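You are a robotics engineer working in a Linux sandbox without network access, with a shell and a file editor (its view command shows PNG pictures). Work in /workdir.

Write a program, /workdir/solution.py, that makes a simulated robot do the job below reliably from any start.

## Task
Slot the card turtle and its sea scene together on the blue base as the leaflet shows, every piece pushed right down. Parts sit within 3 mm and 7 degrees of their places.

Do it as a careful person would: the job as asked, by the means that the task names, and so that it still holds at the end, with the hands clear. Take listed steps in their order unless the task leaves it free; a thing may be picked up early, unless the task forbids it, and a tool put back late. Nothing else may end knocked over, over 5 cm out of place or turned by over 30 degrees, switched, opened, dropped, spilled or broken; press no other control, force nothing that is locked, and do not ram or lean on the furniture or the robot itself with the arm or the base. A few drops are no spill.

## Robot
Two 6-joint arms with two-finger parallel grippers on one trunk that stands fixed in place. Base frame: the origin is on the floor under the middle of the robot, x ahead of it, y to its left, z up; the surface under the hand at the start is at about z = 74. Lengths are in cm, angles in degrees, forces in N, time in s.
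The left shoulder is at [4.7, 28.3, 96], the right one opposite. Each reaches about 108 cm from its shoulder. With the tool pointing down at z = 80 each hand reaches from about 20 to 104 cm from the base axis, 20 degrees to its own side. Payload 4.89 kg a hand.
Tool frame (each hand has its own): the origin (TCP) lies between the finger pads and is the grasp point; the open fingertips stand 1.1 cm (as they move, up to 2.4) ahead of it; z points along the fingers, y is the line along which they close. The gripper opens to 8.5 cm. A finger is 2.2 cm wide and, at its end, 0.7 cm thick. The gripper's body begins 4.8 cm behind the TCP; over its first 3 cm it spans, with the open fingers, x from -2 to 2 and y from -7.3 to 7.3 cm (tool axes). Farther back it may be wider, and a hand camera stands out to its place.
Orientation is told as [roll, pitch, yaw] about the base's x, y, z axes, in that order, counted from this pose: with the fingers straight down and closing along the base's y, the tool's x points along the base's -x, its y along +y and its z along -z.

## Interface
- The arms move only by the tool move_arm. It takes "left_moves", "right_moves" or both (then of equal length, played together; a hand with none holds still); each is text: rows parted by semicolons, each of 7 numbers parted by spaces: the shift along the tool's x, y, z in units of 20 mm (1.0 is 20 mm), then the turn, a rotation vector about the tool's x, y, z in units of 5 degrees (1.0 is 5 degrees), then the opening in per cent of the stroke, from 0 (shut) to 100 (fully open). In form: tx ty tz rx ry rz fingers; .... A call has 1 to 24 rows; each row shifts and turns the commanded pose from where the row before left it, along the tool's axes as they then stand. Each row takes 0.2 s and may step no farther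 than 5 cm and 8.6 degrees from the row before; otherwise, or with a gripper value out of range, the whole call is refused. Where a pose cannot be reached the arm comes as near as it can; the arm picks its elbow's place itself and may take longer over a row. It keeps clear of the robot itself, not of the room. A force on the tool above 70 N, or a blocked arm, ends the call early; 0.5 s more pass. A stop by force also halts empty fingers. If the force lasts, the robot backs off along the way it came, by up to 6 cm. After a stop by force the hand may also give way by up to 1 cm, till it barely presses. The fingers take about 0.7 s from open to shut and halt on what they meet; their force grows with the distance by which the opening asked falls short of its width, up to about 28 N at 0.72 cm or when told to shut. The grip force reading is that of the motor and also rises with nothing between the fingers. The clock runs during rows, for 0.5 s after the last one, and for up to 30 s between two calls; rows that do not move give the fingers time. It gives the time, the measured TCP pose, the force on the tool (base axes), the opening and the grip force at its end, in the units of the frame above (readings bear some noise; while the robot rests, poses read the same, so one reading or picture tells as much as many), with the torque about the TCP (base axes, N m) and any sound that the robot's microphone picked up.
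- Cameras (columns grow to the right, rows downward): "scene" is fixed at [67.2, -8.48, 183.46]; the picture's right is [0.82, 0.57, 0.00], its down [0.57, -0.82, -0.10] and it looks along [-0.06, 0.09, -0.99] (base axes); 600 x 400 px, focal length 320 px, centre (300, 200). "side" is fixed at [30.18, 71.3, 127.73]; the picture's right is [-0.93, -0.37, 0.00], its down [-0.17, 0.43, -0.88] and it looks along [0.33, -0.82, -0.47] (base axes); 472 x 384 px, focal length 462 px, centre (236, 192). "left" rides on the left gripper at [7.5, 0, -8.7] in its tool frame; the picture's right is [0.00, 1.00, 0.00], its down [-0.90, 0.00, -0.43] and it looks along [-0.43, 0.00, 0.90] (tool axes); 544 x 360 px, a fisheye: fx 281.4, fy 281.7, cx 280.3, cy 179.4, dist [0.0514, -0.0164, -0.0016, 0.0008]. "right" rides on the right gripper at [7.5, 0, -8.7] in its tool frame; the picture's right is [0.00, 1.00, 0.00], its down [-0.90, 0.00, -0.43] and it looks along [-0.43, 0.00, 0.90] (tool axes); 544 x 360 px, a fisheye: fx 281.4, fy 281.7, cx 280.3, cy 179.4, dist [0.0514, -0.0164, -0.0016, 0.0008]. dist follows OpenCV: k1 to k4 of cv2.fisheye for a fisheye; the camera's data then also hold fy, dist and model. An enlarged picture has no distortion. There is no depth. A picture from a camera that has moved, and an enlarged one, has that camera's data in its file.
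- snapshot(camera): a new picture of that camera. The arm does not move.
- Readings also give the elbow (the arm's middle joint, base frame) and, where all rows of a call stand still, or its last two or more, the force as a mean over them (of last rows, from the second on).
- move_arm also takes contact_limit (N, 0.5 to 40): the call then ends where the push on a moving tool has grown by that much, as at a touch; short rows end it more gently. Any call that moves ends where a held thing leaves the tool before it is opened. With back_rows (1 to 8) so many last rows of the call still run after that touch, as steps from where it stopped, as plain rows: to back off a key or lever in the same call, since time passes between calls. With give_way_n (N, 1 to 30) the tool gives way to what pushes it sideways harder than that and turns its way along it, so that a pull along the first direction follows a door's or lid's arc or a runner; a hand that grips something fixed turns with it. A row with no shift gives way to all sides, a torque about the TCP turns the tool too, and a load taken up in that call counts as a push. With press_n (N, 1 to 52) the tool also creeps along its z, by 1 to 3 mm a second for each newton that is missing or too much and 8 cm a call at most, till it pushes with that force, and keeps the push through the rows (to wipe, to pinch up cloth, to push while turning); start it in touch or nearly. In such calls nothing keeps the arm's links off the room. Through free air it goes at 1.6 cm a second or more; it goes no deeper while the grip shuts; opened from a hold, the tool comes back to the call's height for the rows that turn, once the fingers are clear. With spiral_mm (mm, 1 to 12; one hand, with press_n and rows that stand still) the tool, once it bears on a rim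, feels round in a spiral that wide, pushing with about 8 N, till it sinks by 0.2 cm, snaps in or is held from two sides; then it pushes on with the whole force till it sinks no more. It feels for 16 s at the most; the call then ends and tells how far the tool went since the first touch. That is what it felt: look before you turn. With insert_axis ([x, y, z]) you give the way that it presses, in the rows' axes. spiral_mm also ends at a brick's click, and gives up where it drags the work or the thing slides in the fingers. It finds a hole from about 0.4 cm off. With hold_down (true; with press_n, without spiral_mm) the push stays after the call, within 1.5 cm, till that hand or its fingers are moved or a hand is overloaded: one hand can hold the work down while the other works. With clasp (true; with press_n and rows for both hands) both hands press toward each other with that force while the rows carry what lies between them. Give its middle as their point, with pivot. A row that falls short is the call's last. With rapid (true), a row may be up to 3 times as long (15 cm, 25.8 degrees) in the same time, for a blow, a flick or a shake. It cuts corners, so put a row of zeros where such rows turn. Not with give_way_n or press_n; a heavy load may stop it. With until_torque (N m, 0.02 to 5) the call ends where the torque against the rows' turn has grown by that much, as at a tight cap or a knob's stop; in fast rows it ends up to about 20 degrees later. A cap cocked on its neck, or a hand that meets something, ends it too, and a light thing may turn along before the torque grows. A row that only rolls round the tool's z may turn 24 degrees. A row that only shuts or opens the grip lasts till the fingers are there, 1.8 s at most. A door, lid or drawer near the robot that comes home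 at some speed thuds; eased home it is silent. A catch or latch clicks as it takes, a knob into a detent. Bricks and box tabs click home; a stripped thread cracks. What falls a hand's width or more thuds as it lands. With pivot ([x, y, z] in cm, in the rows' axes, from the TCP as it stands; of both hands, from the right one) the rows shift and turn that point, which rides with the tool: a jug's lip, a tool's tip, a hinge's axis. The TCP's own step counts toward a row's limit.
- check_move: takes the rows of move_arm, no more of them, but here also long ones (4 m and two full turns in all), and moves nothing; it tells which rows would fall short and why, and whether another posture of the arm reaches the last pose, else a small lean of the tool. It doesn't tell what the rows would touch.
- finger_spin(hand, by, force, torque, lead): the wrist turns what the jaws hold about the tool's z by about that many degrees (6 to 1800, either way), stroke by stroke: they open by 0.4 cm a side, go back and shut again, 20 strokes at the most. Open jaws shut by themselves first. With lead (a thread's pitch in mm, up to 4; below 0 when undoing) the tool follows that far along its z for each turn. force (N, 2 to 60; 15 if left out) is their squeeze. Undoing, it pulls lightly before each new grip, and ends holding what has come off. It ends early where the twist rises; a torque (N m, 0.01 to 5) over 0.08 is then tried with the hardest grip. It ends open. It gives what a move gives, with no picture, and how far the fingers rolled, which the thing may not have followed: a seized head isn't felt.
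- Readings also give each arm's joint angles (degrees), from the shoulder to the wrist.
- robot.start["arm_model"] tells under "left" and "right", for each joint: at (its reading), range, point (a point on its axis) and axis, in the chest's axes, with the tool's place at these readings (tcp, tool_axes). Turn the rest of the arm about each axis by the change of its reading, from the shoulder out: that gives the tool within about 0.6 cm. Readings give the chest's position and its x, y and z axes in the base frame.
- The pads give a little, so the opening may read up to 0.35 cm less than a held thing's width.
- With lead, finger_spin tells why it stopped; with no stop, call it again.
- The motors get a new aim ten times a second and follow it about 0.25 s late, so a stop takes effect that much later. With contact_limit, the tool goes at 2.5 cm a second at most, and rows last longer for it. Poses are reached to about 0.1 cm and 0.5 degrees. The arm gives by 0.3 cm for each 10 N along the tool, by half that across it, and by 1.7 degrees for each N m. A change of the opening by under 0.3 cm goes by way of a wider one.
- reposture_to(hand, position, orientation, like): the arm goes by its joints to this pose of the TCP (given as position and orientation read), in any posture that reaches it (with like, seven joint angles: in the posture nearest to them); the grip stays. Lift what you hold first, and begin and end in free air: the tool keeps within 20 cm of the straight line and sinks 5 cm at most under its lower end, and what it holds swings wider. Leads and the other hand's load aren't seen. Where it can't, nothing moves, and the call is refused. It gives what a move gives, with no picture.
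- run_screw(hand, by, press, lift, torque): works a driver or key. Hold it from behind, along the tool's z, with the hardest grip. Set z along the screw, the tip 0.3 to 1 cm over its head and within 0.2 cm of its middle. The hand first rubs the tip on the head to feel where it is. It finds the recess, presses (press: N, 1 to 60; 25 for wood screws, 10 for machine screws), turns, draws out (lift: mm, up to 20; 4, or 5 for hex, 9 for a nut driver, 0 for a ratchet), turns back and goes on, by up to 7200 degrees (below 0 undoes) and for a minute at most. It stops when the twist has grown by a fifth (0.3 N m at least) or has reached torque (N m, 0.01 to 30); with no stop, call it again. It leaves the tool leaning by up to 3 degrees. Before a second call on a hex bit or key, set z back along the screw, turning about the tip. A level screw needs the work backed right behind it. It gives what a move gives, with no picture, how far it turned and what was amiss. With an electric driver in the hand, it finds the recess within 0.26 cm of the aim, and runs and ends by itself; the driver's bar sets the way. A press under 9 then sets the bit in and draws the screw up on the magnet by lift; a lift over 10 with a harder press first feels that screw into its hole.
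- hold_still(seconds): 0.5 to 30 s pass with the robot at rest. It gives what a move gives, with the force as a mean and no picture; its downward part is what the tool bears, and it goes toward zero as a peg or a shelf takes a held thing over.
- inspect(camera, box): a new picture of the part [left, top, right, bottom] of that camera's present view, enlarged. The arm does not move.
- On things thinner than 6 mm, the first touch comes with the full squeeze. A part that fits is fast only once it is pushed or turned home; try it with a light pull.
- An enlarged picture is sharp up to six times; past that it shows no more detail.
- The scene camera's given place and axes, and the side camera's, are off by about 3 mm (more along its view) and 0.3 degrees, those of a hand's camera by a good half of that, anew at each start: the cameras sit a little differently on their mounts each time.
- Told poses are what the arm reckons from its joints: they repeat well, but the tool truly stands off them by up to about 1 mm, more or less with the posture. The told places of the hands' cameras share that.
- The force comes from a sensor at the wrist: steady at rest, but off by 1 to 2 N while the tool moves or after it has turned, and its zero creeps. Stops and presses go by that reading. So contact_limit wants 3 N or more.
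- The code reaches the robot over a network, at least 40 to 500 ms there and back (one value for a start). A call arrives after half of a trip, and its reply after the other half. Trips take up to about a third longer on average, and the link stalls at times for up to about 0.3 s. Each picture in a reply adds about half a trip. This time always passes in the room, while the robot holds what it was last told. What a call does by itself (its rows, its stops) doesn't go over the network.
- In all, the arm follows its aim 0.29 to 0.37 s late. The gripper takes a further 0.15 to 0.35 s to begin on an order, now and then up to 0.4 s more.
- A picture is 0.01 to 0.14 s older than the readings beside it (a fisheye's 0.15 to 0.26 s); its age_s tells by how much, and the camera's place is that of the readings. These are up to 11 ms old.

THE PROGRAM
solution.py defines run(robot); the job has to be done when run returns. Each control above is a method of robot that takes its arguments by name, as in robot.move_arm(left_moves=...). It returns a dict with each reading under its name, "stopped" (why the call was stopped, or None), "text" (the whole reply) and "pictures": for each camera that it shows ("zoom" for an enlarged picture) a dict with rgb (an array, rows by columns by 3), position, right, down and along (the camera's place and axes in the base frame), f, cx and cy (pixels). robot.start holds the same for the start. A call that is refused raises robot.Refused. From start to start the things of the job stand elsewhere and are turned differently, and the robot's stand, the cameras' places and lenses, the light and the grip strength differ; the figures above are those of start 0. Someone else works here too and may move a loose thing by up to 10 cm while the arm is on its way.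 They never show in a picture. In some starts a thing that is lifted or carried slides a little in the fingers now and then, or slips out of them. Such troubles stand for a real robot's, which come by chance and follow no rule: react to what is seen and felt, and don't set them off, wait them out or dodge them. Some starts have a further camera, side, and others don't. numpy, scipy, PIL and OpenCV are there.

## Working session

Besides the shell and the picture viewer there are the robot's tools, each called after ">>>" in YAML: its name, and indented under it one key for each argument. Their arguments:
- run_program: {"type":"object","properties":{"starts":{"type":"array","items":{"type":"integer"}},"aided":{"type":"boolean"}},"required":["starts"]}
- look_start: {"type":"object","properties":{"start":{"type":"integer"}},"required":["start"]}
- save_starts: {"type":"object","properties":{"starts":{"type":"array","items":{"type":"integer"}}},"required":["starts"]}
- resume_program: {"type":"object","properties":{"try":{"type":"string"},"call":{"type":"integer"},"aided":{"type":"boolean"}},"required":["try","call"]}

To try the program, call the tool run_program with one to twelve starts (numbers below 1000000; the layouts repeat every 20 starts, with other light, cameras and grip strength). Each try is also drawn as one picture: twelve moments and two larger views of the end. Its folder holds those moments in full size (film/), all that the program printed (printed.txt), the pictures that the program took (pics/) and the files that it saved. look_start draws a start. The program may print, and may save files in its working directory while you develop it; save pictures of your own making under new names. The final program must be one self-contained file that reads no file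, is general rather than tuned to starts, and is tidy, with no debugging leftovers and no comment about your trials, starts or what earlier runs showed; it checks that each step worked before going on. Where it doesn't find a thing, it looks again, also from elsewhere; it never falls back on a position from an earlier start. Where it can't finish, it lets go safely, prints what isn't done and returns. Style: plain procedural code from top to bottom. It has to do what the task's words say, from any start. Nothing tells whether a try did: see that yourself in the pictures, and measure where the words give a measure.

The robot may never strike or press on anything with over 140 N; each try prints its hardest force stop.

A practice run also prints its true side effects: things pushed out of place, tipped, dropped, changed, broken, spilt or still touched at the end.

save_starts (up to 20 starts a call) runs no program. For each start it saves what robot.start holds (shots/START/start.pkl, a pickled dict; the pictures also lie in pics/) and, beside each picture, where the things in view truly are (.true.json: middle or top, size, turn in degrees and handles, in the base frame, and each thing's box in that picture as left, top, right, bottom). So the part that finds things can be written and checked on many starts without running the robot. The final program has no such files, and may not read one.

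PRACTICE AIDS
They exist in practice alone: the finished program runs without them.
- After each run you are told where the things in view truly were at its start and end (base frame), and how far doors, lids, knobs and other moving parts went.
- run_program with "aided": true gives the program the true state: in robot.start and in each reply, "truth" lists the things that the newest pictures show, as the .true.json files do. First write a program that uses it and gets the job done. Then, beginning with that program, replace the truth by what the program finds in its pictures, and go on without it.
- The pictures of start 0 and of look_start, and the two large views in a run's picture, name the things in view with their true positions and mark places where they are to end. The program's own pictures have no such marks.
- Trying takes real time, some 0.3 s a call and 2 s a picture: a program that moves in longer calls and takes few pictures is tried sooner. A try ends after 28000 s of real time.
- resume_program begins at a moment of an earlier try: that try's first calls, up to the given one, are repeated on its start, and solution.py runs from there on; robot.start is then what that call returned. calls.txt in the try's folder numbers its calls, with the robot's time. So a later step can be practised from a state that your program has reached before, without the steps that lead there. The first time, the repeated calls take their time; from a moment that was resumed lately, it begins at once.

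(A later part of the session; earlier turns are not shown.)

```bash
cd /workdir && wc -l src/* && cat dev/build.sh && cat src/a_geometry.py src/b_kit.py
```

```text
   74 src/a_geometry.py
  189 src/b_kit.py
  139 src/c_robot.py
  107 src/d_base.py
  198 src/e_vision.py
  100 src/f_clear.py
  168 src/g_grips.py
  158 src/h_look.py
  207 src/i_handle.py
  131 src/j_run.py
 1471 total
#!/bin/bash
# usage: build.sh final | build.sh dev 'DROP expr' VERBOSE SEED
cd /workdir; cat src/*.py > solution.py
if [ "$1" = dev ]; then cat dev/log.py >> solution.py; echo "DROP = lambda p: ${2:-0}; VERBOSE = ${3:-0}; SEED = ${4:-0}" >> solution.py; fi
python -c "import ast;ast.parse(open('/workdir/solution.py').read())" && python -m pyflakes solution.py 2>/dev/null | head
"""Builds the card turtle and its sea scene on the blue base.

Poses are 4 x 4 matrices. Unless said otherwise they are in the frame of the blue base: the origin
is the middle of its top, x runs from the turtle's head to its tail, y from the front edge to the
back and z up. Lengths are in cm, angles in degrees.
"""
from functools import cache
from itertools import permutations
from types import SimpleNamespace

import cv2
import numpy as np
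from scipy import ndimage
from scipy.optimize import least_squares
from scipy.spatial import cKDTree
from scipy.spatial.transform import Rotation

HANDS = ("left", "right")
SIDE = {"left": -1, "right": 1}
OTHER = {"left": "right", "right": "left"}
STROKE = 8.5
SHUT, AJAR, READY, TAKING = 0.0, 1.0, 1.7, 2.2  # openings of the fingers


class Trouble(Exception):
    """A step did not go as it should."""


# ---------------------------------------------------------------- geometry

def pose(position=(0, 0, 0), axes=np.eye(3)):
    result = np.eye(4)
    result[:3, :3], result[:3, 3] = axes, position
    return result


def shift(x, y, z):
    return pose((x, y, z))


def turn(axis, angle):
    return pose(axes=Rotation.from_euler(axis, angle, degrees=True).as_matrix())


def nudge(six):
    """The pose for a shift and a rotation vector, given as six numbers."""
    return pose(six[:3], Rotation.from_rotvec(six[3:], degrees=True).as_matrix())


def difference(a, b):
    """The six numbers that nudge pose a, along its own axes, to pose b."""
    step = inverse(a) @ b
    return np.r_[step[:3, 3], Rotation.from_matrix(step[:3, :3]).as_rotvec(degrees=True)]


def inverse(a):
    return np.linalg.inv(a)


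def place(a, points):
    return np.asarray(points, float) @ a[:3, :3].T + a[:3, 3]


def pointing_down(yaw, lean=0):
    """Tool axes with the fingers down and the camera in front, then leant back and turned."""
    return turn("z", yaw - 90) @ turn("y", lean) @ turn("x", 180)


def plane_grid(xs, ys):
    return np.stack([*np.meshgrid(xs, ys), np.zeros((len(ys), len(xs)))], -1)


def box_around(low, high):
    return np.array([(x, y, z) for x in (low[0], high[0]) for y in (low[1], high[1]) for z in (low[2], high[2])])


# ---------------------------------------------------------------- the kit
# A piece has its own frame: x along the card, y up from the line on which it stands, z out of its face.

WORK_HEIGHT = 76.0  # first guess of the base's top above the floor
BASE_SIZE = (27.0, 22.5)
TABLE = -2.3
# What stands on the table, from low to high: the ranges of |x| and of |y| that it covers, and its top.
TRAY = [
    (0, 41.0, 0, 13.7, -1.15),  # the board under everything
    (9.5, 14.8, 7.4, 12.5, -0.3),  # the stops at the base's corners
    (0, 13.6, 0, 11.35, 0),  # the base
    (17.1, 41.0, 0, 13.7, 0),  # the racks
]
CARD = 0.3
TAB_DEPTH = 0.95
GROOVE_DEPTH = 1.0  # the arches have no tabs and stand in grooves of the racks
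SLOT_CHAMFER = 0.13
UPRIGHT = turn("x", 90)
CELL = 0.04  # grid on which the shapes are drawn
CORNER = np.array([-10.0, -3.0])

# The leaflet's steps in their order; in each the pieces and their places on the base.
STEPS = [
    [("short rib", 0, 3), ("long rib", 0, 0), ("short rib", 0, -3)],
    [("large arch", 0, 0), ("medium arch", -2.7, 0), ("medium arch", 2.7, 0), ("small arch", -5.4, 0), ("small arch", 5.4, 0)],
    [("head", -10.1, 0), ("tail", 9.6, 0)],
    [("large flipper", -4.6, 7.3), ("small flipper", 5, 7.3), ("large flipper", -4.6, -7.3), ("small flipper", 5, -7.3)],
    [("sign", 0, 10.1), ("seaweed", -10.8, 10.1), ("seaweed", 10.8, 10.1)],
    [("coral", 0.4, -10.1), ("starfish", -10.8, -10.1), ("fish", 10.6, -10.1)],
]
LEAFLET = [entry for step in STEPS for entry in step]

# The dark line printed just inside each figure's edge; of a symmetric figure, its right half.
FIGURES = {
    "head": [
        1.53, .11, 1.25, 1.96, .71, 3.64, 1.15, 4.43, 1.15, 4.82, 1, 5.2, .42, 5.71, -.14, 5.92, -.93, 5.96,
        -1.41, 5.87, -1.79, 5.71, -2.23, 5.38, -2.47, 5.01, -2.55, 4.66, -2.48, 4.26, -2.04, 3.7, -1.21, 3.26,
        -.65, 1.63, -.47, .57, -.58, .42, -1.31, .36, -1.33, .11],
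    "tail": [1.04, .11, 1.04, .49, 1.41, 2.76, .25, 2, -1.16, 1.59, -1.17, .11],
    "large flipper": [
        1.41, .12, 1.45, .32, 1.39, .58, 1.48, 1.35, 1.64, 2.07, 1.91, 2.43, 2.68, 3.04, 2.75, 3.18, 1.96, 3.31,
        1.06, 3.3, -.08, 3.19, -1.07, 2.92, -1.69, 2.57, -2.05, 2.26, -2.35, 1.88, -2.51, 1.39, -2.43, .73,
        -2.21, .36, -1.84, .11],
    "small flipper": [
        1.03, .13, 1.16, 1.13, 1.74, 2.08, 1.72, 2.18, 1.42, 2.39, .93, 2.5, .08, 2.43, -.58, 2.19, -1.08, 1.8,
        -1.47, 1.2, -1.49, .75, -1.33, .31, -1.09, .11],
    "fish": [
        .52, 1.01, .57, 1.29, .67, 1.42, 1.19, 1.55, 1.81, 1.92, 2.01, 2.2, 2.07, 2.51, 1.91, 2.92, 1.44, 3.29,
        .72, 3.51, .08, 3.51, -.67, 3.27, -.99, 3.05, -1.3, 2.71, -1.5, 2.76, -2.14, 3.14, -2.16, 1.84,
        -2.06, 1.82, -1.45, 2.22, -1.27, 2.23, -.59, 1.6, -.54, 1.02],
    "starfish": [1.21, .11, 1.33, .26, 1.08, 1.53, 2.02, 2.39, 2.04, 2.52, 1.88, 2.63, .68, 2.75, .12, 3.94, 0, 3.99],
    "coral": [
        1.14, .12, 1.14, .37, .89, .47, .79, .71, .89, .87, 1.34, 1.18, 1.64, 1.67, 1.89, 2.71, 1.8, 2.97,
        1.55, 3.06, 1.34, 2.94, 1.06, 1.87, .94, 1.66, .68, 1.46, .5, 1.52, .4, 1.68, .4, 3.59, .34, 3.78,
        .21, 3.89, 0, 3.97],
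    "seaweed": [
        1.15, .12, 1.15, .36, .99, .54, .99, .73, 1.28, 1.14, 1.55, 2.19, 2.23, 3.31, 2.28, 3.73, 2.17, 4.59,
        2.08, 4.56, 1.09, 2.29, .86, 2.22, .63, 2.5, .57, 2.65, .61, 3.01, 1.02, 3.6, .65, 4.37, .69, 4.67,
        1.05, 5.19, 1.02, 5.35, .66, 5.85, .62, 6.24, .92, 6.83, .55, 7.41, .45, 7.73, .62, 8.31, .6, 8.51,
        .18, 9.26, 0, 9.4],
    "sign": [
        1.36, .12, 1.36, .44, .98, .46, .78, .66, .78, 7.36, .94, 7.52, 4.4, 7.52, 4.68, 7.58, 4.9, 7.73,
        5.04, 7.96, 5.08, 8.22, 5.08, 10.38, 5.04, 10.64, 4.9, 10.87, 4.68, 11.02, 4.4, 11.08, 0, 11.08],
}

# The shell's pieces are slices of one dome: half width, half depth, the slice's offset, and its slits.
RIB_SLITS, ARCH_SLITS = (-5.4, -2.7, 0, 2.7, 5.4), (-3, 0, 3)
SLICES = {
    "long rib": (7.8, 5.8, 0, RIB_SLITS), "short rib": (7.8, 5.8, 3, RIB_SLITS),
    "large arch": (5.8, 7.8, 0, ARCH_SLITS), "medium arch": (5.8, 7.8, 2.7, ARCH_SLITS),
    "small arch": (5.8, 7.8, 5.4, ARCH_SLITS),
}

# Each kind's colour and the width of its tab.
PIECES = {
    "long rib": ("teal", 4.4), "short rib": ("green", 3.6),
    "large arch": ("yellow", 0), "medium arch": ("orange", 0), "small arch": ("brown", 0),
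    "head": ("lime", 2.2), "tail": ("lime", 1.6), "large flipper": ("lime", 2.4), "small flipper": ("lime", 1.6),
    "sign": ("white", 2.2), "seaweed": ("teal", 1.8),
    "starfish": ("red", 1.8), "coral": ("pink", 1.8), "fish": ("purple", 1.8),
}
SLOTS = [(x, y, PIECES[name][1] + 0.06) for name, x, y in LEAFLET if PIECES[name][1]]


def ground(points):
    """The height of the tray or the table under the points."""
    x, y = np.abs(points[..., 0]), np.abs(points[..., 1])
    height = np.full(x.shape, TABLE, np.float32)
    for x_from, x_to, y_from, y_to, top in TRAY:
        height[(x >= x_from) & (x < x_to) & (y >= y_from) & (y < y_to)] = top
    return height


def draw(mask, points, value=1, margin=0):
    corners = [np.int32(np.round((np.asarray(points) - CORNER) / CELL * 16))]
    cv2.fillPoly(mask, corners, value, shift=4)
    if margin:
        cv2.polylines(mask, corners, True, value, round(2 * margin / CELL) - 1, shift=4)


def rectangle(left, right, bottom, top):
    return [(left, bottom), (right, bottom), (right, top), (left, top)]


def draw_slice(mask, name):
    """Draws a piece of the shell, and returns the hexagons printed on it."""
    width, depth, offset, slits = SLICES[name]
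    scale = np.sqrt(1 - (offset / depth) ** 2)
    angles = np.linspace(0, np.pi, 60)
    dome = np.c_[width * scale * np.cos(angles), 1.8 + 5 * scale * np.sin(angles)]
    draw(mask, [(width * scale, 0), *dome, (-width * scale, 0)])
    for x in slits:
        half = np.interp(x, *dome[::-1].T) / 2
        draw(mask, rectangle(x - 0.17, x + 0.17, *((half, 8) if "rib" in name else (-1, half))), 0)
    borders = np.array([-width * scale, *slits, width * scale])
    hexagon = 0.8 * np.array([(np.sin(a), np.cos(a)) for a in np.radians(np.arange(0, 361, 60))])
    columns = [(a + b) / 2 for a, b in zip(borders, borders[1:]) if b - a > 2]
    return [hexagon + (x, y) for x in columns for y in (1.3, 3.2, 5.1) if y + 0.8 < np.interp(x, *dome[::-1].T)]


def draw_figure(mask, name):
    """Draws one of the figures, and returns the line printed on it."""
    line = np.reshape(FIGURES[name], (-1, 2))
    if line[-1, 0] == 0:
        line = np.r_[line, line[-2::-1] * (-1, 1)]
    draw(mask, line, margin=0.12)
    return [line if name == "fish" else np.r_[line, line[:1]]]


def along_line(line, spacing):
    length = np.r_[0, np.cumsum(np.linalg.norm(np.diff(line, axis=0), axis=1))]
    marks = np.arange(spacing / 2, length[-1], spacing)
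    return np.c_[np.interp(marks, length, line[:, 0]), np.interp(marks, length, line[:, 1]), 0 * marks]


def signed_distance(mask):
    """For each cell, how far it is outside the drawn shape."""
    return np.float32(ndimage.distance_transform_edt(mask == 0) - ndimage.distance_transform_edt(mask)) * CELL


def contour(mask):
    found = max(cv2.findContours(np.uint8(mask), cv2.RETR_EXTERNAL, cv2.CHAIN_APPROX_NONE)[0], key=len)
    corners = cv2.approxPolyDP(found, 1.0, True)[:, 0] * CELL + CORNER
    return np.pad(np.r_[corners, corners[:1]], ((0, 0), (0, 1)))


def dots(mask, spacing):
    """Evenly spread points of a drawn shape."""
    cells = np.int32(plane_grid(*(np.arange(0, size - 1, spacing / CELL) for size in mask.shape[::-1])).reshape(-1, 3))
    return cells[mask[cells[:, 1], cells[:, 0]] > 0] * CELL + (*CORNER, 0)


def sign_paints():
    """The sign is as white as the table, so it is known by its red writing and its wood-coloured post."""
    words = [plane_grid(np.linspace(-half, half, 15), (y - 0.12, y + 0.12)).reshape(-1, 3) for half, y in ((1.5, 8.55), (1, 10))]
    around = along_line(np.array([(-2.2, 7.7), (2.2, 7.7), (2.2, 9), (1.5, 11), (-1.5, 11), (-2.2, 9), (-2.2, 7.7)]), 0.35)
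    post, margins = (plane_grid(xs, np.arange(1, 7.1, 0.4)).reshape(-1, 3) for xs in ((-0.45, 0, 0.45), (-0.84, 0.84)))
    return [SimpleNamespace(colours=("red", "pink"), inside=np.concatenate(words), ring=around, gaps=0.7),
            SimpleNamespace(colours=("wood", "brown", "orange"), inside=post, ring=margins, gaps=0)]


def make_kind(name):
    """The shape of one kind of piece, and the points by which it is recognised."""
    colour, tab = PIECES[name]
    painted = np.zeros((425, 501), np.uint8)
    lines = draw_slice(painted, name) if name in SLICES else draw_figure(painted, name)
    mask = painted.copy()
    if name == "fish":
        draw(mask, rectangle(-1.28, 1.28, 0, 0.55))
        draw(mask, rectangle(-0.64, 0.64, 0, 1))
    if tab:
        draw(mask, rectangle(-tab / 2, tab / 2, -TAB_DEPTH, 0))
    for hexagon in lines if name in SLICES else []:
        draw(painted, hexagon, 0)
    if tab and name != "fish":
        draw(painted, rectangle(-tab / 2, tab / 2, -TAB_DEPTH, 0.3))
    distance, core, outline = signed_distance(mask), signed_distance(painted) < -0.15, contour(mask)
    paint = SimpleNamespace(colours=(colour,), inside=dots(core, CELL * np.sqrt(core.sum() / 110)),
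                            ring=along_line(contour(distance < 0.3), 0.35), gaps=0)
    return SimpleNamespace(
        name=name, tab=tab, colour=colour, paints=sign_paints() if name == "sign" else [paint],
        lines=np.concatenate([along_line(line, 0.27 if name in SLICES else 0.15) for line in lines]),
        outline=outline, area=dots(mask, 0.2), cloud=np.r_[along_line(outline, 0.3), dots(distance < -0.4, 0.8)],
        middle=(outline.min(0) + outline.max(0)) / 2, symmetric=name in SLICES or FIGURES[name][-2] == 0)


KINDS = {name: make_kind(name) for name in PIECES}
```

```bash
cd /workdir && cat src/c_robot.py src/d_base.py
```

```text
# ---------------------------------------------------------------- moving the arms

ELBOW_ROOM = 56.0  # how far a joint may stand out to either side of the base; beyond that is the wall


def told_pose(reading, hand):
    """The measured tool pose in the robot's frame."""
    axes = Rotation.from_euler("xyz", reading[hand + "_orientation"], degrees=True).as_matrix()
    return pose(reading[hand + "_position"], axes @ np.diag([-1.0, 1.0, -1.0]))


def tool(job, hand):
    return inverse(job.base[hand]) @ told_pose(job.reading, hand)


def aim(job, hand):
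    """The pose that the arm was last told to take."""
    return inverse(job.base[hand]) @ job.aim[hand]


def measure_arm(start, hand):
    model = start["arm_model"][hand]
    root, _, _, elbow, wrist, bend, roll = np.array(model["point"])
    across = np.array(model["axis"][1])
    links = [np.linalg.norm(np.cross(link, across)) for link in (elbow - root, wrist - elbow)]
    centre = bend + np.array(model["axis"][5]) * ((roll - bend) @ model["axis"][5])
    return SimpleNamespace(root=root + start["chest position"], length=sum(links), offset=abs((roll - root) @ across),
                           wrist=np.linalg.norm(centre - bend), hand=np.linalg.norm(model["tcp"] - centre))


def posture(job, hand, goal):
    """For a tool pose: the arm's reach to spare, the sine of the wrist's bend, its roll, and how far the arm stands out."""
    arm, goal = job.arm[hand], job.base[hand] @ goal
    centre = place(goal, (0, 0, -arm.hand)) - arm.root
    bearing = np.arctan2(centre[1], centre[0]) - SIDE[hand] * np.arcsin(min(1, arm.offset / np.hypot(*centre[:2])))
    across = np.array([-np.sin(bearing), np.cos(bearing), 0])
    axis = np.cross(goal[:3, 2], across)
    bend = np.linalg.norm(axis)
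    forearm_end = centre - arm.wrist * axis / bend
    forearm_end -= across * (forearm_end @ across)
    joints = place(inverse(job.base[hand]), arm.root + np.array([centre, forearm_end]))
    return SimpleNamespace(spare=arm.length - np.linalg.norm(forearm_end), bend=bend, out=np.abs(joints[:, 0]).max(),
                           roll=np.degrees(np.arctan2(axis @ goal[:3, 1], -axis @ goal[:3, 0])))


def in_reach(job, hand, *goals):
    postures = (posture(job, hand, goal) for goal in goals)
    return all(0.3 < arm.spare < 60 and arm.bend > 0.4 and abs(arm.roll) < 165 and arm.out < ELBOW_ROOM for arm in postures)


def sweep(job, hand, start, end, step):
    """Evenly spaced poses after the start up to the end, turning the way that the wrist can roll."""
    twist = posture(job, hand, end).roll - posture(job, hand, start).roll
    swing = difference(start, end @ turn("z", -twist))
    angle = np.linalg.norm(swing[3:] + (0, 0, twist)) + 0.1 * abs(twist)
    count = int(max(1, np.ceil(np.linalg.norm(swing[:3]) / step), np.ceil(angle / 8)))
    return [start @ nudge(swing * i / count) @ turn("z", twist * i / count) for i in range(1, count + 1)]


def drive(job, hand, goals, opening=None, step=4.5, rest=0, **options):
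    """Moves one hand through the goals, and returns why it stopped early, if it did."""
    if opening is not None:
        job.opening[hand] = min(opening, STROKE)
    path = [aim(job, hand)]
    for goal in goals:
        path += sweep(job, hand, path[-1], goal, step)
    path += path[-1:] * rest
    steps = [difference(a, b) / [2, 2, 2, 5, 5, 5] for a, b in zip(path, path[1:])]
    rows = [" ".join("%.4f" % value for value in (*row, 100 * job.opening[hand] / STROKE)) for row in steps]
    for first in range(0, len(rows), 24):
        job.reading = job.robot.move_arm(**{hand + "_moves": ";".join(rows[first:first + 24])}, **options)
        if job.reading["stopped"]:
            break
    # Rows are relative, so keep the reckoned aim tied to the readings without copying their play.
    error = difference(path[-1], tool(job, hand))
    plain = not job.reading["stopped"] and "press_n" not in options and np.linalg.norm(error[:3]) < 0.2
    job.aim[hand] = job.base[hand] @ path[-1] @ nudge(error * (0.3 if plain else 1.0))
    return job.reading["stopped"]


def move(job, hand, *goals, **options):
    """A move through free air."""
    stopped = drive(job, hand, goals, **options)
    if stopped:
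        raise Trouble("the %s hand %s" % (hand, stopped))
    if goals and np.linalg.norm(goals[-1][:3, 3] - tool(job, hand)[:3, 3]) > 1.5:
        raise Trouble("the %s hand did not get there" % hand)


# ---------------------------------------------------------------- cameras

def camera_pose(picture):
    axes = Rotation.from_matrix(np.column_stack([picture["right"], picture["down"], picture["along"]]))
    return pose(picture["position"], axes.as_matrix())


def project(view, points):
    """Pixel places of points; the middle of the top left pixel is (0, 0)."""
    lens, points = view.lens, np.asarray(points)
    to_camera = inverse(view.pose).astype(np.result_type(points, np.float32))
    x, y, z = np.moveaxis(points @ to_camera[:3, :3].T + to_camera[:3, 3], -1, 0)
    scale = 1 / np.maximum(z, 1e-3)
    if lens.get("model") == "fisheye":
        radius = np.hypot(x, y) + 1e-9
        angle = np.arctan2(radius, z)
        scale = angle * np.polyval([*lens["dist"][::-1], 1], angle ** 2) / radius
    return np.stack([lens["cx"] + lens["f"] * x * scale, lens["cy"] + lens.get("fy", lens["f"]) * y * scale], -1) - 0.5


def sample(image, pixels, outside=0):
    """The image's values at the given pixel places, which may have any shape."""
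    flat = np.asarray(pixels, np.float32).reshape(-1, 2)
    padded = np.pad(flat, ((0, -len(flat) % 1024), (0, 0))).reshape(-1, 1024, 2)
    values = cv2.remap(image, padded, None, cv2.INTER_LINEAR, borderValue=(outside,) * 4)
    return values.reshape(-1, *image.shape[2:])[:len(flat)].reshape(*np.shape(pixels)[:-1], *image.shape[2:])


def viewpoint(job, hand, target, distance, yaw, lean, above=10):
    """The tool pose that shows the target at that distance, so many degrees above the picture's middle."""
    axes = pointing_down(yaw, lean)
    spot = place(job.mount[hand] @ turn("x", above), (0, 0, distance))
    return shift(*(np.asarray(target) - place(axes, spot))) @ axes


def photograph(job, hand, points):
    """An enlarged picture of the points from where the hand is."""
    lens = job.robot.start["pictures"][hand]
    size = np.array(lens["rgb"].shape[1::-1])
    pixels = project(SimpleNamespace(pose=tool(job, hand) @ job.mount[hand], lens=lens), points)
    low, high = pixels.min(0), pixels.max(0)
    half = np.clip((high - low).max() / 2, 45, size.min() / 2)
    middle = np.clip((low + high) / 2, half, size - half)
    box = [int(value) for value in (*(middle - half), *(middle + half))]
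    picture = job.robot.inspect(camera=hand, box=box)["pictures"]["zoom"]
    told = camera_pose(picture)
    return SimpleNamespace(rgb=picture["rgb"], lens=picture, told=told,
                           pose=inverse(job.base[hand]) @ told @ job.mount_error[hand])


# ---------------------------------------------------------------- finding the base

# Views as distance, yaw towards the hand's own side, lean, and angle above the middle of the picture.
CALIBRATION_VIEWS = [
    (34, 0, -10, 10), (34, 90, -10, 10), (36, 60, 20, 10), (34, 0, 20, 10), (34, -70, -10, 10), (36, 35, 15, -12),
    (38, 30, 0, 10), (32, -30, 0, 10), (30, 120, 0, 10),
]


def blue_board(rgb):
    """Labels the blue regions of a picture, with their holes filled."""
    hue, saturation, value = np.moveaxis(cv2.cvtColor(cv2.GaussianBlur(rgb, (0, 0), 1), cv2.COLOR_RGB2HSV), -1, 0)
    blue = (hue > 88) & (hue < 118) & (saturation > 55) & (value > 45)
    return ndimage.label(ndimage.binary_fill_holes(blue))


def base_in(picture):
    """The rough pose of the blue base in the robot's frame, if the picture shows all of it."""
    xs, ys = np.arange(20, 120, 0.2), np.arange(-70, 70, 0.2)
    view = SimpleNamespace(pose=camera_pose(picture), lens=picture)
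    labels, count = blue_board(sample(picture["rgb"], project(view, plane_grid(xs, ys) + (0, 0, WORK_HEIGHT))))
    for label in range(1, count + 1):
        rows, columns = np.nonzero(labels == label)
        centre, size, angle = cv2.minAreaRect(np.float32(np.c_[xs[columns], ys[rows]]))
        if size[0] < size[1]:
            size, angle = size[::-1], angle + 90
        if np.allclose(size, BASE_SIZE, rtol=0.15) and len(rows) * 0.2 ** 2 > 0.85 * size[0] * size[1]:
            return shift(*centre, WORK_HEIGHT) @ turn("z", angle % 180 - 180)
    return None


def find_base(job):
    """Clears the view and finds the base, from above or else with the hands' cameras."""
    for hand in HANDS:
        move(job, hand, shift(38 * SIDE[hand], 38, 106) @ pointing_down(0), opening=SHUT)
    found = base_in(job.robot.snapshot(camera="scene")["pictures"]["scene"])
    for hand, ahead in [(hand, ahead) for ahead in (45, 65) for hand in HANDS]:
        if found is None:
            rest = aim(job, hand)
            move(job, hand, shift(8 * SIDE[hand], ahead, 116) @ pointing_down(0))
            found = base_in(job.robot.snapshot(camera=hand)["pictures"][hand])
            move(job, hand, rest)
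    if found is None:
        raise Trouble("the blue base is not to be seen")
    job.base = dict.fromkeys(HANDS, found)


def slots_in(view):
    """Pairs each slot of the base that the view shows with its pixel place."""
    xs, ys = np.arange(-16, 16, 0.05), np.arange(-14, 14, 0.05)
    grid = plane_grid(xs, ys) - (0, 0, SLOT_CHAMFER)
    flat = sample(view.rgb, project(view, grid))
    labels, count = blue_board(flat)
    if not count:
        return []
    board = labels == 1 + np.argmax(np.bincount(labels.ravel())[1:])
    blue = np.ascontiguousarray(flat[..., 2])
    shade = blue / np.maximum(cv2.medianBlur(blue, 41), 1.0)
    labels, count = ndimage.label((shade < 0.6) & board)
    pairs = []
    for label in range(1, count + 1):
        weights = np.clip((0.75 - shade) / 0.3, 0, 1) * ndimage.binary_dilation(labels == label, iterations=2)
        middle = np.tensordot(weights, grid, 2) / weights.sum()
        length = np.sqrt(12 * (weights * (grid[..., 0] - middle[0]) ** 2).sum() / weights.sum())
        x, y, slot_length = min(SLOTS, key=lambda slot: np.hypot(*(middle[:2] - slot[:2])))
        if np.hypot(middle[0] - x, middle[1] - y) < 1.4 and abs(length - slot_length) < 0.4:
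            pairs.append(((x, y, -SLOT_CHAMFER), project(view, middle)))
    return pairs


def adjust(job, hand, sightings):
    """Fits the camera's place on the hand and the base's pose to the slots seen so far."""
    start = job.base[hand]

    def misses(values):
        base, mount, play = start @ nudge(values[:6]), nudge(values[6:12]), values[12:].reshape(-1, 6)
        result = []
        for (view, pairs), loose in zip(sightings, play):
            moved = SimpleNamespace(pose=inverse(base) @ view.told @ mount @ nudge(loose), lens=view.lens)
            result.append((project(moved, [pair[0] for pair in pairs]) - [pair[1] for pair in pairs]).ravel() / 0.3)
        tilt = np.degrees(base[:2, 2]) / 0.04
        return np.concatenate([*result, tilt, values[6:12] / np.repeat([0.12, 0.2], 3), play.ravel() / 0.04])

    fit = least_squares(misses, np.zeros(12 + 6 * len(sightings)), loss="soft_l1")
    job.base[hand], job.mount_error[hand] = start @ nudge(fit.x[:6]), nudge(fit.x[6:12])
    return np.median(np.abs(fit.fun))


def calibrate(job, hand):
    """Learns where this arm finds the base, how its camera sits and how it renders colours, from the empty base."""
    sightings, miss = [], np.inf
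    for distance, yaw, lean, above in CALIBRATION_VIEWS:
        goal = viewpoint(job, hand, (0, 0, 0), distance, SIDE[hand] * yaw, lean, above)
        if len(sightings) == 6 or not in_reach(job, hand, goal):
            continue
        move(job, hand, goal, opening=STROKE, rest=2)
        view = photograph(job, hand, box_around((-13, -11.5, 0), (13, 11.5, 0)))
        pairs = slots_in(view)
        if len(pairs) >= 9:
            sightings.append((view, pairs))
            miss = adjust(job, hand, sightings)
    if len(sightings) < 3 or miss > 2.5:
        raise Trouble("the %s hand's camera cannot make out the slots of the base" % hand)
    board = plane_grid(range(-10, 11), range(-9, 10)).reshape(-1, 3)
    job.balance[hand] = BASE_BLUE / np.median(np.concatenate([sample(view.rgb, project(view, board)) for view, _ in sightings]), 0)
```

```bash
cd /workdir && cat src/e_vision.py src/f_clear.py
```

```text
# ---------------------------------------------------------------- recognising the pieces

BASE_BLUE = (92, 152, 198)  # every picture is balanced so that the base has this colour
# Hues as (log red/green, log blue/yellow). Paler prints on a piece count as no colour in particular.
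HUES = [
    ("teal", -0.82, 0.37), ("green", -0.57, -0.33), ("lime", -0.29, -0.54), ("lime", -0.31, -0.38),
    ("yellow", 0.1, -1.05), ("orange", 0.45, -0.97), ("orange", 0.28, -0.7), ("brown", 0.34, -0.45), ("red", 0.87, -0.5),
    ("pink", 0.4, -0.04), ("purple", 0.29, 0.4), ("white", -0.02, 0), ("wood", 0.11, -0.3), ("wood", 0.17, -0.42),
    ("blue", -0.47, 0.48), ("blue", -0.6, 0.58), ("pale", -0.55, 0.22), ("pale", -0.43, -0.5), ("pale", 0.04, -0.6),
    ("pale", 0.22, -0.5), ("pale", -0.7, 0.8),
]
SURE = 0.45  # the least quality of a fit that counts as the piece
FAR = 200.0
COLOURS = ["dark"] + [hue[0] for hue in HUES]


def analyse(view, balance):
    """Adds to the view the colour of each pixel and a map of its thin dark lines."""
    level = np.log(cv2.GaussianBlur(np.float32(view.rgb), (0, 0), 0.9) * np.float32(balance) + 8)
    a, b = level[..., 0] - level[..., 1], level[..., 2] - level[..., :2].mean(-1)
    view.colour = 1 + np.argmin([(a - x) ** 2 + 0.5 * (b - y) ** 2 for _, x, y in HUES], 0)
    view.colour[(level.max(-1) < 3.7) | (has_colour(view, "white") & (level.mean(-1) < 4.75))] = 0
    # The light from the base makes the brown card look like wood, but there is no wood in front of the base.
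    on_base = covered_by(view, along_line(np.array(rectangle(-13, 13, -11, 11) + [(-13, -11)]), 2))
    view.colour[on_base & has_colour(view, "wood")] = COLOURS.index("brown")
    grey = np.log(cv2.GaussianBlur(np.float32(view.rgb).max(-1), (0, 0), 0.7) + 8)
    darker = cv2.morphologyEx(grey, cv2.MORPH_BLACKHAT, cv2.getStructuringElement(cv2.MORPH_ELLIPSE, (7, 7)))
    view.lines = np.maximum(darker - 0.03, 0)


def has_colour(view, *names):
    return np.isin(COLOURS, names)[view.colour]


def covered_by(view, *outlines):
    """The pixels inside the outlines, with a little to spare."""
    mask = np.zeros(view.rgb.shape[:2], np.uint8)
    for outline in outlines:
        corners = [np.int32(np.clip(project(view, outline), -9000, 9000))]
        cv2.fillPoly(mask, corners, 1)
        cv2.polylines(mask, corners, True, 1, 7)
    return mask > 0


def distances(view, piece):
    """For each pixel how far ahead of the camera the piece is; far away where it is not."""
    local, lens, result = inverse(view.pose) @ piece.pose, view.lens, np.full(view.rgb.shape[:2], FAR, np.float32)
    rows, columns = np.nonzero(covered_by(view, *(place(piece.pose, piece.kind.outline + (0, 0, z)) for z in (-CARD / 2, CARD / 2))))
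    rays = np.c_[columns - lens["cx"], rows - lens["cy"], np.full(len(rows), lens["f"])] / lens["f"]
    depths = place(local, piece.kind.outline)[:, 2].clip(1)
    result[rows, columns] = 1 / np.clip(rays @ local[:3, 2] / (local[:3, 3] @ local[:3, 2]), 1 / depths.max(), 1 / depths.min())
    return result


def evidence(view, kind, others):
    """Maps, from blurred to sharp, of what speaks for the piece at each pixel of the view.

    The layers are: how far one can see there, past the fingers and the other known pieces; its printed
    lines; and each of its paints (+1) against the background (-1).
    """
    sight = np.float32(FAR * ~ndimage.binary_opening(has_colour(view, "dark"), iterations=3))
    near = cv2.dilate(np.uint8(has_colour(view, kind.colour)), np.ones((9, 9))) > 0
    lines = near * np.minimum(view.lines / max(0.08, np.percentile(view.lines[near], 97) if near.any() else 0), 1.2)
    background, twins = has_colour(view, "wood", "blue", "white"), np.zeros_like(near)
    for piece in others:
        ahead = distances(view, piece)
        sight = np.minimum(sight, ahead)
        if set(piece.kind.paints[0].colours) & set(kind.paints[0].colours):
            twins |= ahead < FAR
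        else:
            background |= (ahead < FAR) & has_colour(view, piece.kind.colour)
    layers = [lines / (1 + twins)]
    for paint in kind.paints:
        brush = np.ones((1 + 2 * int(paint.gaps * view.lens["f"] / 60),) * 2)
        own = cv2.morphologyEx(np.uint8(has_colour(view, *paint.colours)), cv2.MORPH_CLOSE, brush) > 0
        layers.append(np.where(own, ~twins, -1.0 * background))
    maps = [np.dstack([sight, cv2.GaussianBlur(np.float32(np.dstack([layers[0] * gain, *layers[1:]])), (0, 0), blur)])
            for blur, gain in ((4, 2), (2, 1.5), (0.8, 1))]
    return SimpleNamespace(pose=view.pose, lens=view.lens, maps=maps)


def match(views, sharpness, kind, poses, stride=1):
    """For each of the poses: a score for how well the piece agrees with the views, and how much of it shows."""
    groups = [kind.lines, *(paint.inside for paint in kind.paints), *(paint.ring for paint in kind.paints)]
    groups, poses = [points[::stride] for points in groups], np.float32(poses)
    where = np.float32(np.concatenate(groups)) @ poses[:, :3, :3].transpose(0, 2, 1) + poses[:, None, :3, 3]
    sunk = ground(where) - where[..., 2]
    score, visible = np.zeros((2, len(poses)))
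    for view in views:
        to_camera = np.float32(view.pose[:3, 3]) - where
        direction = to_camera.mean(1)
        facing = (direction * poses[:, :3, 2]).sum(1) / np.linalg.norm(direction, axis=1)
        face = np.float32(np.sign(facing) * CARD / 2)[:, None, None] * poses[:, None, :3, 2]
        values = sample(view.maps[sharpness], project(view, where + face))
        shown = (sunk < 0.05) & (values[..., 0] > -to_camera @ np.float32(view.pose[:3, 2]) - 0.4)
        lines, *parts = np.split(values * shown[..., None], np.cumsum([len(points) for points in groups[:-1]]), 1)
        count = len(kind.paints)
        colour = sum(parts[i][..., 2 + i].mean(1) - parts[count + i][..., 2 + i].clip(0).mean(1) for i in range(count))
        score += np.abs(facing) * (colour / count + 1.5 * lines[..., 1].mean(1))
        visible += np.abs(facing) * shown.mean(1)
    # Only what stands in a slot reaches into the tray.
    too_deep = (sunk.max(1) - 0.6 - poses[:, 2, 1].clip(0) ** 4).clip(0)
    return score / len(views) - 0.2 * too_deep, visible / len(views)


def nudges(sixes):
    result = np.tile(np.eye(4), (len(sixes), 1, 1))
    result[:, :3, 3] = sixes[:, :3]
    result[:, :3, :3] = Rotation.from_rotvec(sixes[:, 3:], degrees=True).as_matrix()
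    return result


def fit(views, kind, guess, spread, pivot=(0, 0, 0), rounds=(4, 4, 6), count=160):
    """The pose near the guess that agrees best with the views, with its score and the score for what shows of it.

    The spread tells how far off the guess may be along and about the piece's own axes at the pivot.
    """
    random = np.random.default_rng(0)
    before, after = guess @ shift(*pivot), shift(*-np.asarray(pivot, float))
    mean, scatter = np.zeros(6), np.eye(6)
    for sharpness in np.repeat([0, 1, 2], rounds):
        tries = np.r_[[mean], random.multivariate_normal(mean, scatter, count)]
        scores = match(views, sharpness, kind, before @ nudges(tries * spread) @ after)[0]
        best = tries[np.argsort(0.001 * (tries ** 2).sum(1) - scores)[:count // 8]]
        scatter = 0.25 * scatter + 0.75 * (best - mean).T @ (best - mean) / len(best)
        mean = best.mean(0)
    result = before @ nudge(mean * spread) @ after
    (score,), (visible,) = match(views, 2, kind, result[None])
    return SimpleNamespace(kind=kind, pose=result, score=score, quality=score / max(visible, 0.15))


def best_fits(views, kind, poses, spread, count):
    """Fits from the most promising of many poses, the best first."""
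    for stride, keep in ((6, 2000), (1, 300)):
        scores = np.concatenate([match(views, 0, kind, part, stride)[0] for part in np.array_split(poses, 12)])
        poses = poses[np.argsort(-scores)[:keep]]
    fits, corners = [], box_around(kind.outline.min(0), kind.outline.max(0))
    while len(fits) < count and len(poses):
        fits.append(fit(views, kind, poses[0], spread, kind.middle))
        for tried in (poses[0], fits[-1].pose):
            poses = poses[np.abs((poses - tried)[:, :3] @ np.c_[corners, np.ones(8)].T).max((1, 2)) > 1.5]
    return sorted(fits, key=lambda found: -found.score)


def coloured_spots(views, low, high, count, random):
    """Random points between the corners low and high at which the views agree on the piece's colour."""
    spots = np.float32(random.uniform(low, high, (400000, 3)))
    spots = spots[spots[:, 2] > ground(spots)]
    votes = np.mean([sample(view.maps[1], project(view, spots))[:, 2].clip(0) for view in views], 0, dtype=float) ** 5 + 1e-12
    return spots[random.choice(len(spots), count, p=votes / votes.sum())]


def poses_at(spots, kind, poses, random):
    """The poses, each shifted so that some coloured point of the piece lies at its spot."""
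    marks = random.choice(kind.paints[0].inside, len(spots))
    poses[:, :3, 3] = spots - np.einsum("nij,nj->ni", poses[:, :3, :3], marks)
    return poses


def find_standing(views, kind, low, high):
    """Fits of a piece that stands in a slot of a rack, facing either way."""
    random = np.random.default_rng(0)
    poses = random.choice([UPRIGHT, turn("z", 180) @ UPRIGHT][:2 - kind.symmetric], 12000)
    poses = poses_at(coloured_spots(views, low, high, len(poses), random), kind, poses, random)
    poses[:, 2, 3] = 0 if kind.tab else -GROOVE_DEPTH
    return best_fits(views, kind, poses, (0.3, 0, 0.3, 0.7, 0.7, 0), 3)


def find_fallen(views, kind, low, high, count=8):
    """The best fit of a piece that may stand, lean or lie in any way."""
    random = np.random.default_rng(0)
    poses = np.tile(np.eye(4), (90000, 1, 1))
    poses[:, :3, :3] = Rotation.random(len(poses), random).as_matrix()
    flat = np.c_[random.choice([0, 180], 15000), random.uniform(0, 360, 15000)]
    poses[:15000, :3, :3] = Rotation.from_euler("xz", flat, degrees=True).as_matrix()
    poses[15000:18000] = random.choice([turn("z", angle) @ UPRIGHT for angle in (0, 90, 180, 270)], 3000)
    poses = poses_at(coloured_spots(views, low, high, len(poses), random), kind, poses, random)
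    found = best_fits(views, kind, poses, (0.4, 0.4, 0.4, 8, 8, 8), count)[0]
    return fit(views, kind, found.pose, (0.15, 0.15, 0.15, 3, 3, 3), kind.middle, rounds=(0, 3, 9))


def find_in_rack(views, wanted, known, low, high):
    """The wanted pieces that the views show standing between low and high; the clearest is taken first."""
    wanted, found, best = list(wanted), [], {}
    while wanted:
        for name in sorted(set(wanted) - set(best)):
            best[name] = find_standing([evidence(view, KINDS[name], known + found) for view in views], KINDS[name], low, high)
        spots = [piece.pose[:3, 3] for piece in known + found]
        fits = [one for name in wanted for one in best[name]
                if one.quality > SURE and all(np.linalg.norm(one.pose[:3, 3] - spot) > 4 for spot in spots)]
        if not fits:
            break
        found.append(max(fits, key=lambda one: one.score))
        wanted.remove(found[-1].kind.name)
        best = {name: fits for name, fits in best.items() if found[-1].kind.colour not in KINDS[name].paints[0].colours}
    return found


# ---------------------------------------------------------------- keeping clear

MARGIN = 1.0  # kept free around a travelling hand
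SLIDE = 0.9  # and this much more under a piece, which may slide in the fingers
LANES = np.arange(-8.7, 15, 1.45)  # lines along which a piece may be carried past the others


def fingertip(opening):
    """How far the fingertips stand ahead of the TCP; the fingers swing forward as they shut."""
    return np.sqrt(5.75 ** 2 - (opening / 2 - 0.55) ** 2) - 3.33


def hand_boxes(opening):
    """Boxes that hold the hand: in the tool's axes the range of x, the range of |y| and the front in z."""
    half, tip = opening / 2, fingertip(opening)
    fingers = [(-1.1, 1.1, half, half + 0.7, tip), (-1.1, 1.1, half, half + 1.3, tip - 0.7), (-1.4, 1.4, -9, half + 1.7, tip - 3.8)]
    links = [(-width, width, -9, np.interp(back + 1, (4.8, 9.2), (3.05 + 1.07 * half, 6.3 + 0.3 * half)), tip - back)
             for back, width in ((4.4, 1.4), (5.3, 1.4), (6.2, 2), (7.2, 2), (8.2, 2))]
    camera, wrist = (-5.5, 10, -9, 3.8, -8.4), (-6, 6, -9, 6, -19)
    return np.array([*fingers, *links, camera, wrist])


def hand_points(opening):
    """Points spread over the hand, in the tool's axes."""
    return np.array([(x, side * y, z) for left, right, inner, outer, front in hand_boxes(opening) for side in (-1, 1)
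                     for x in np.linspace(left, right, 3) for y in (max(inner, outer / 3), outer)
                     for z in np.linspace(front, front - right - 2, 4)])


def gap(goal, boxes, points):
    """The least room between the points and the boxes at a tool pose; the boxes reach back without end."""
    x, y, z = place(inverse(goal), points).T[:, :, None]
    left, right, inner, outer, front = boxes.T
    return np.maximum.reduce([left - x, x - right, inner - np.abs(y), np.abs(y) - outer, z - front]).min(initial=9) - CARD / 2


def gap_to_ground(goal, boxes):
    corners = boxes[:, [(x, y, 4) for x in (0, 1) for y in (2, 3)]].reshape(-1, 3).clip((-99, 0, -99))
    corners = place(goal, np.r_[corners, corners * (1, -1, 1)])
    return (corners[:, 2] - ground(corners)).min()


def is_clear(goal, boxes, points):
    return gap_to_ground(goal, boxes) > MARGIN and gap(goal, boxes, points) > MARGIN


def others(job, piece=None):
    """The pieces, but for this one, that stand or lie in known places."""
    return [other for other in job.pieces if other is not piece and other.pose is not None]


def obstacles(job, hand=None, but=None):
    """Points of all that is in the way of a hand: the pieces and the other hand."""
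    clouds = [place(piece.pose, piece.kind.cloud) for piece in others(job, but)]
    if hand:
        clouds.append(place(tool(job, OTHER[hand]), hand_points(job.opening[OTHER[hand]])))
    return np.concatenate([np.zeros((0, 3)), *clouds])


def travel(job, hand, goal, opening=None, load=None):
    """Takes a hand, and the piece that it holds, up, along the lowest clear way and down to the goal."""
    start, points = aim(job, hand), obstacles(job, hand)
    boxes = np.r_[hand_boxes(job.opening[hand]), hand_boxes(job.opening[hand] if opening is None else opening)]
    lanes = [None]
    if load:
        x, y, z = place(inverse(load.grip.pose), load.kind.outline).T
        boxes = np.r_[hand_boxes(job.opening[hand]), [(x.min(), x.max(), -9, np.abs(y).max(), z.max() + SLIDE)]]
        lanes += sorted(LANES, key=lambda y: abs(y - start[1, 3]) + abs(y - goal[1, 3]) + 0.1 * abs(y - goal[1, 3]))
    for level in np.arange(min(start[2, 3], goal[2, 3]), 40):
        first, last = (shift(0, 0, max(0, level - end[2, 3])) @ end for end in (start, goal))
        if not (is_clear(first, boxes, points) and is_clear(last, boxes, points)):
            continue
        for lane in lanes:
            bends = [] if lane is None else [shift(0, lane - end[1, 3], level - end[2, 3]) @ end for end in (first, last)]
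            way = [first, *bends, last]
            if in_reach(job, hand, *way[1:]) and all(
                    is_clear(step, boxes, points) for a, b in zip(way, way[1:]) for step in sweep(job, hand, a, b, 2)):
                for corner in [*way, goal]:
                    if np.abs(aim(job, hand) - corner).max() > 0.2 or corner is goal:
                        move(job, hand, corner, opening=None if corner is first else opening, rest=2 * (corner is goal))
                return
    raise Trouble("the %s hand has no clear way" % hand)


def backed_off(job, hand, goal, opening):
    """The nearest pose behind the goal, along the tool's axis, from which the hand is free to travel."""
    boxes, points = hand_boxes(opening), obstacles(job)
    for back in np.arange(2, 14, 0.5):
        behind = goal @ shift(0, 0, -back)
        if all(is_clear(shift(0, 0, rise) @ behind, boxes, points) for rise in (0, 2, 5)):
            break
    return behind


def park(job, hand):
    goal = shift(37 * SIDE[hand], -14, 25) @ pointing_down(0)
    if np.abs(aim(job, hand) - goal).max() > 0.5:
        travel(job, hand, goal)
```

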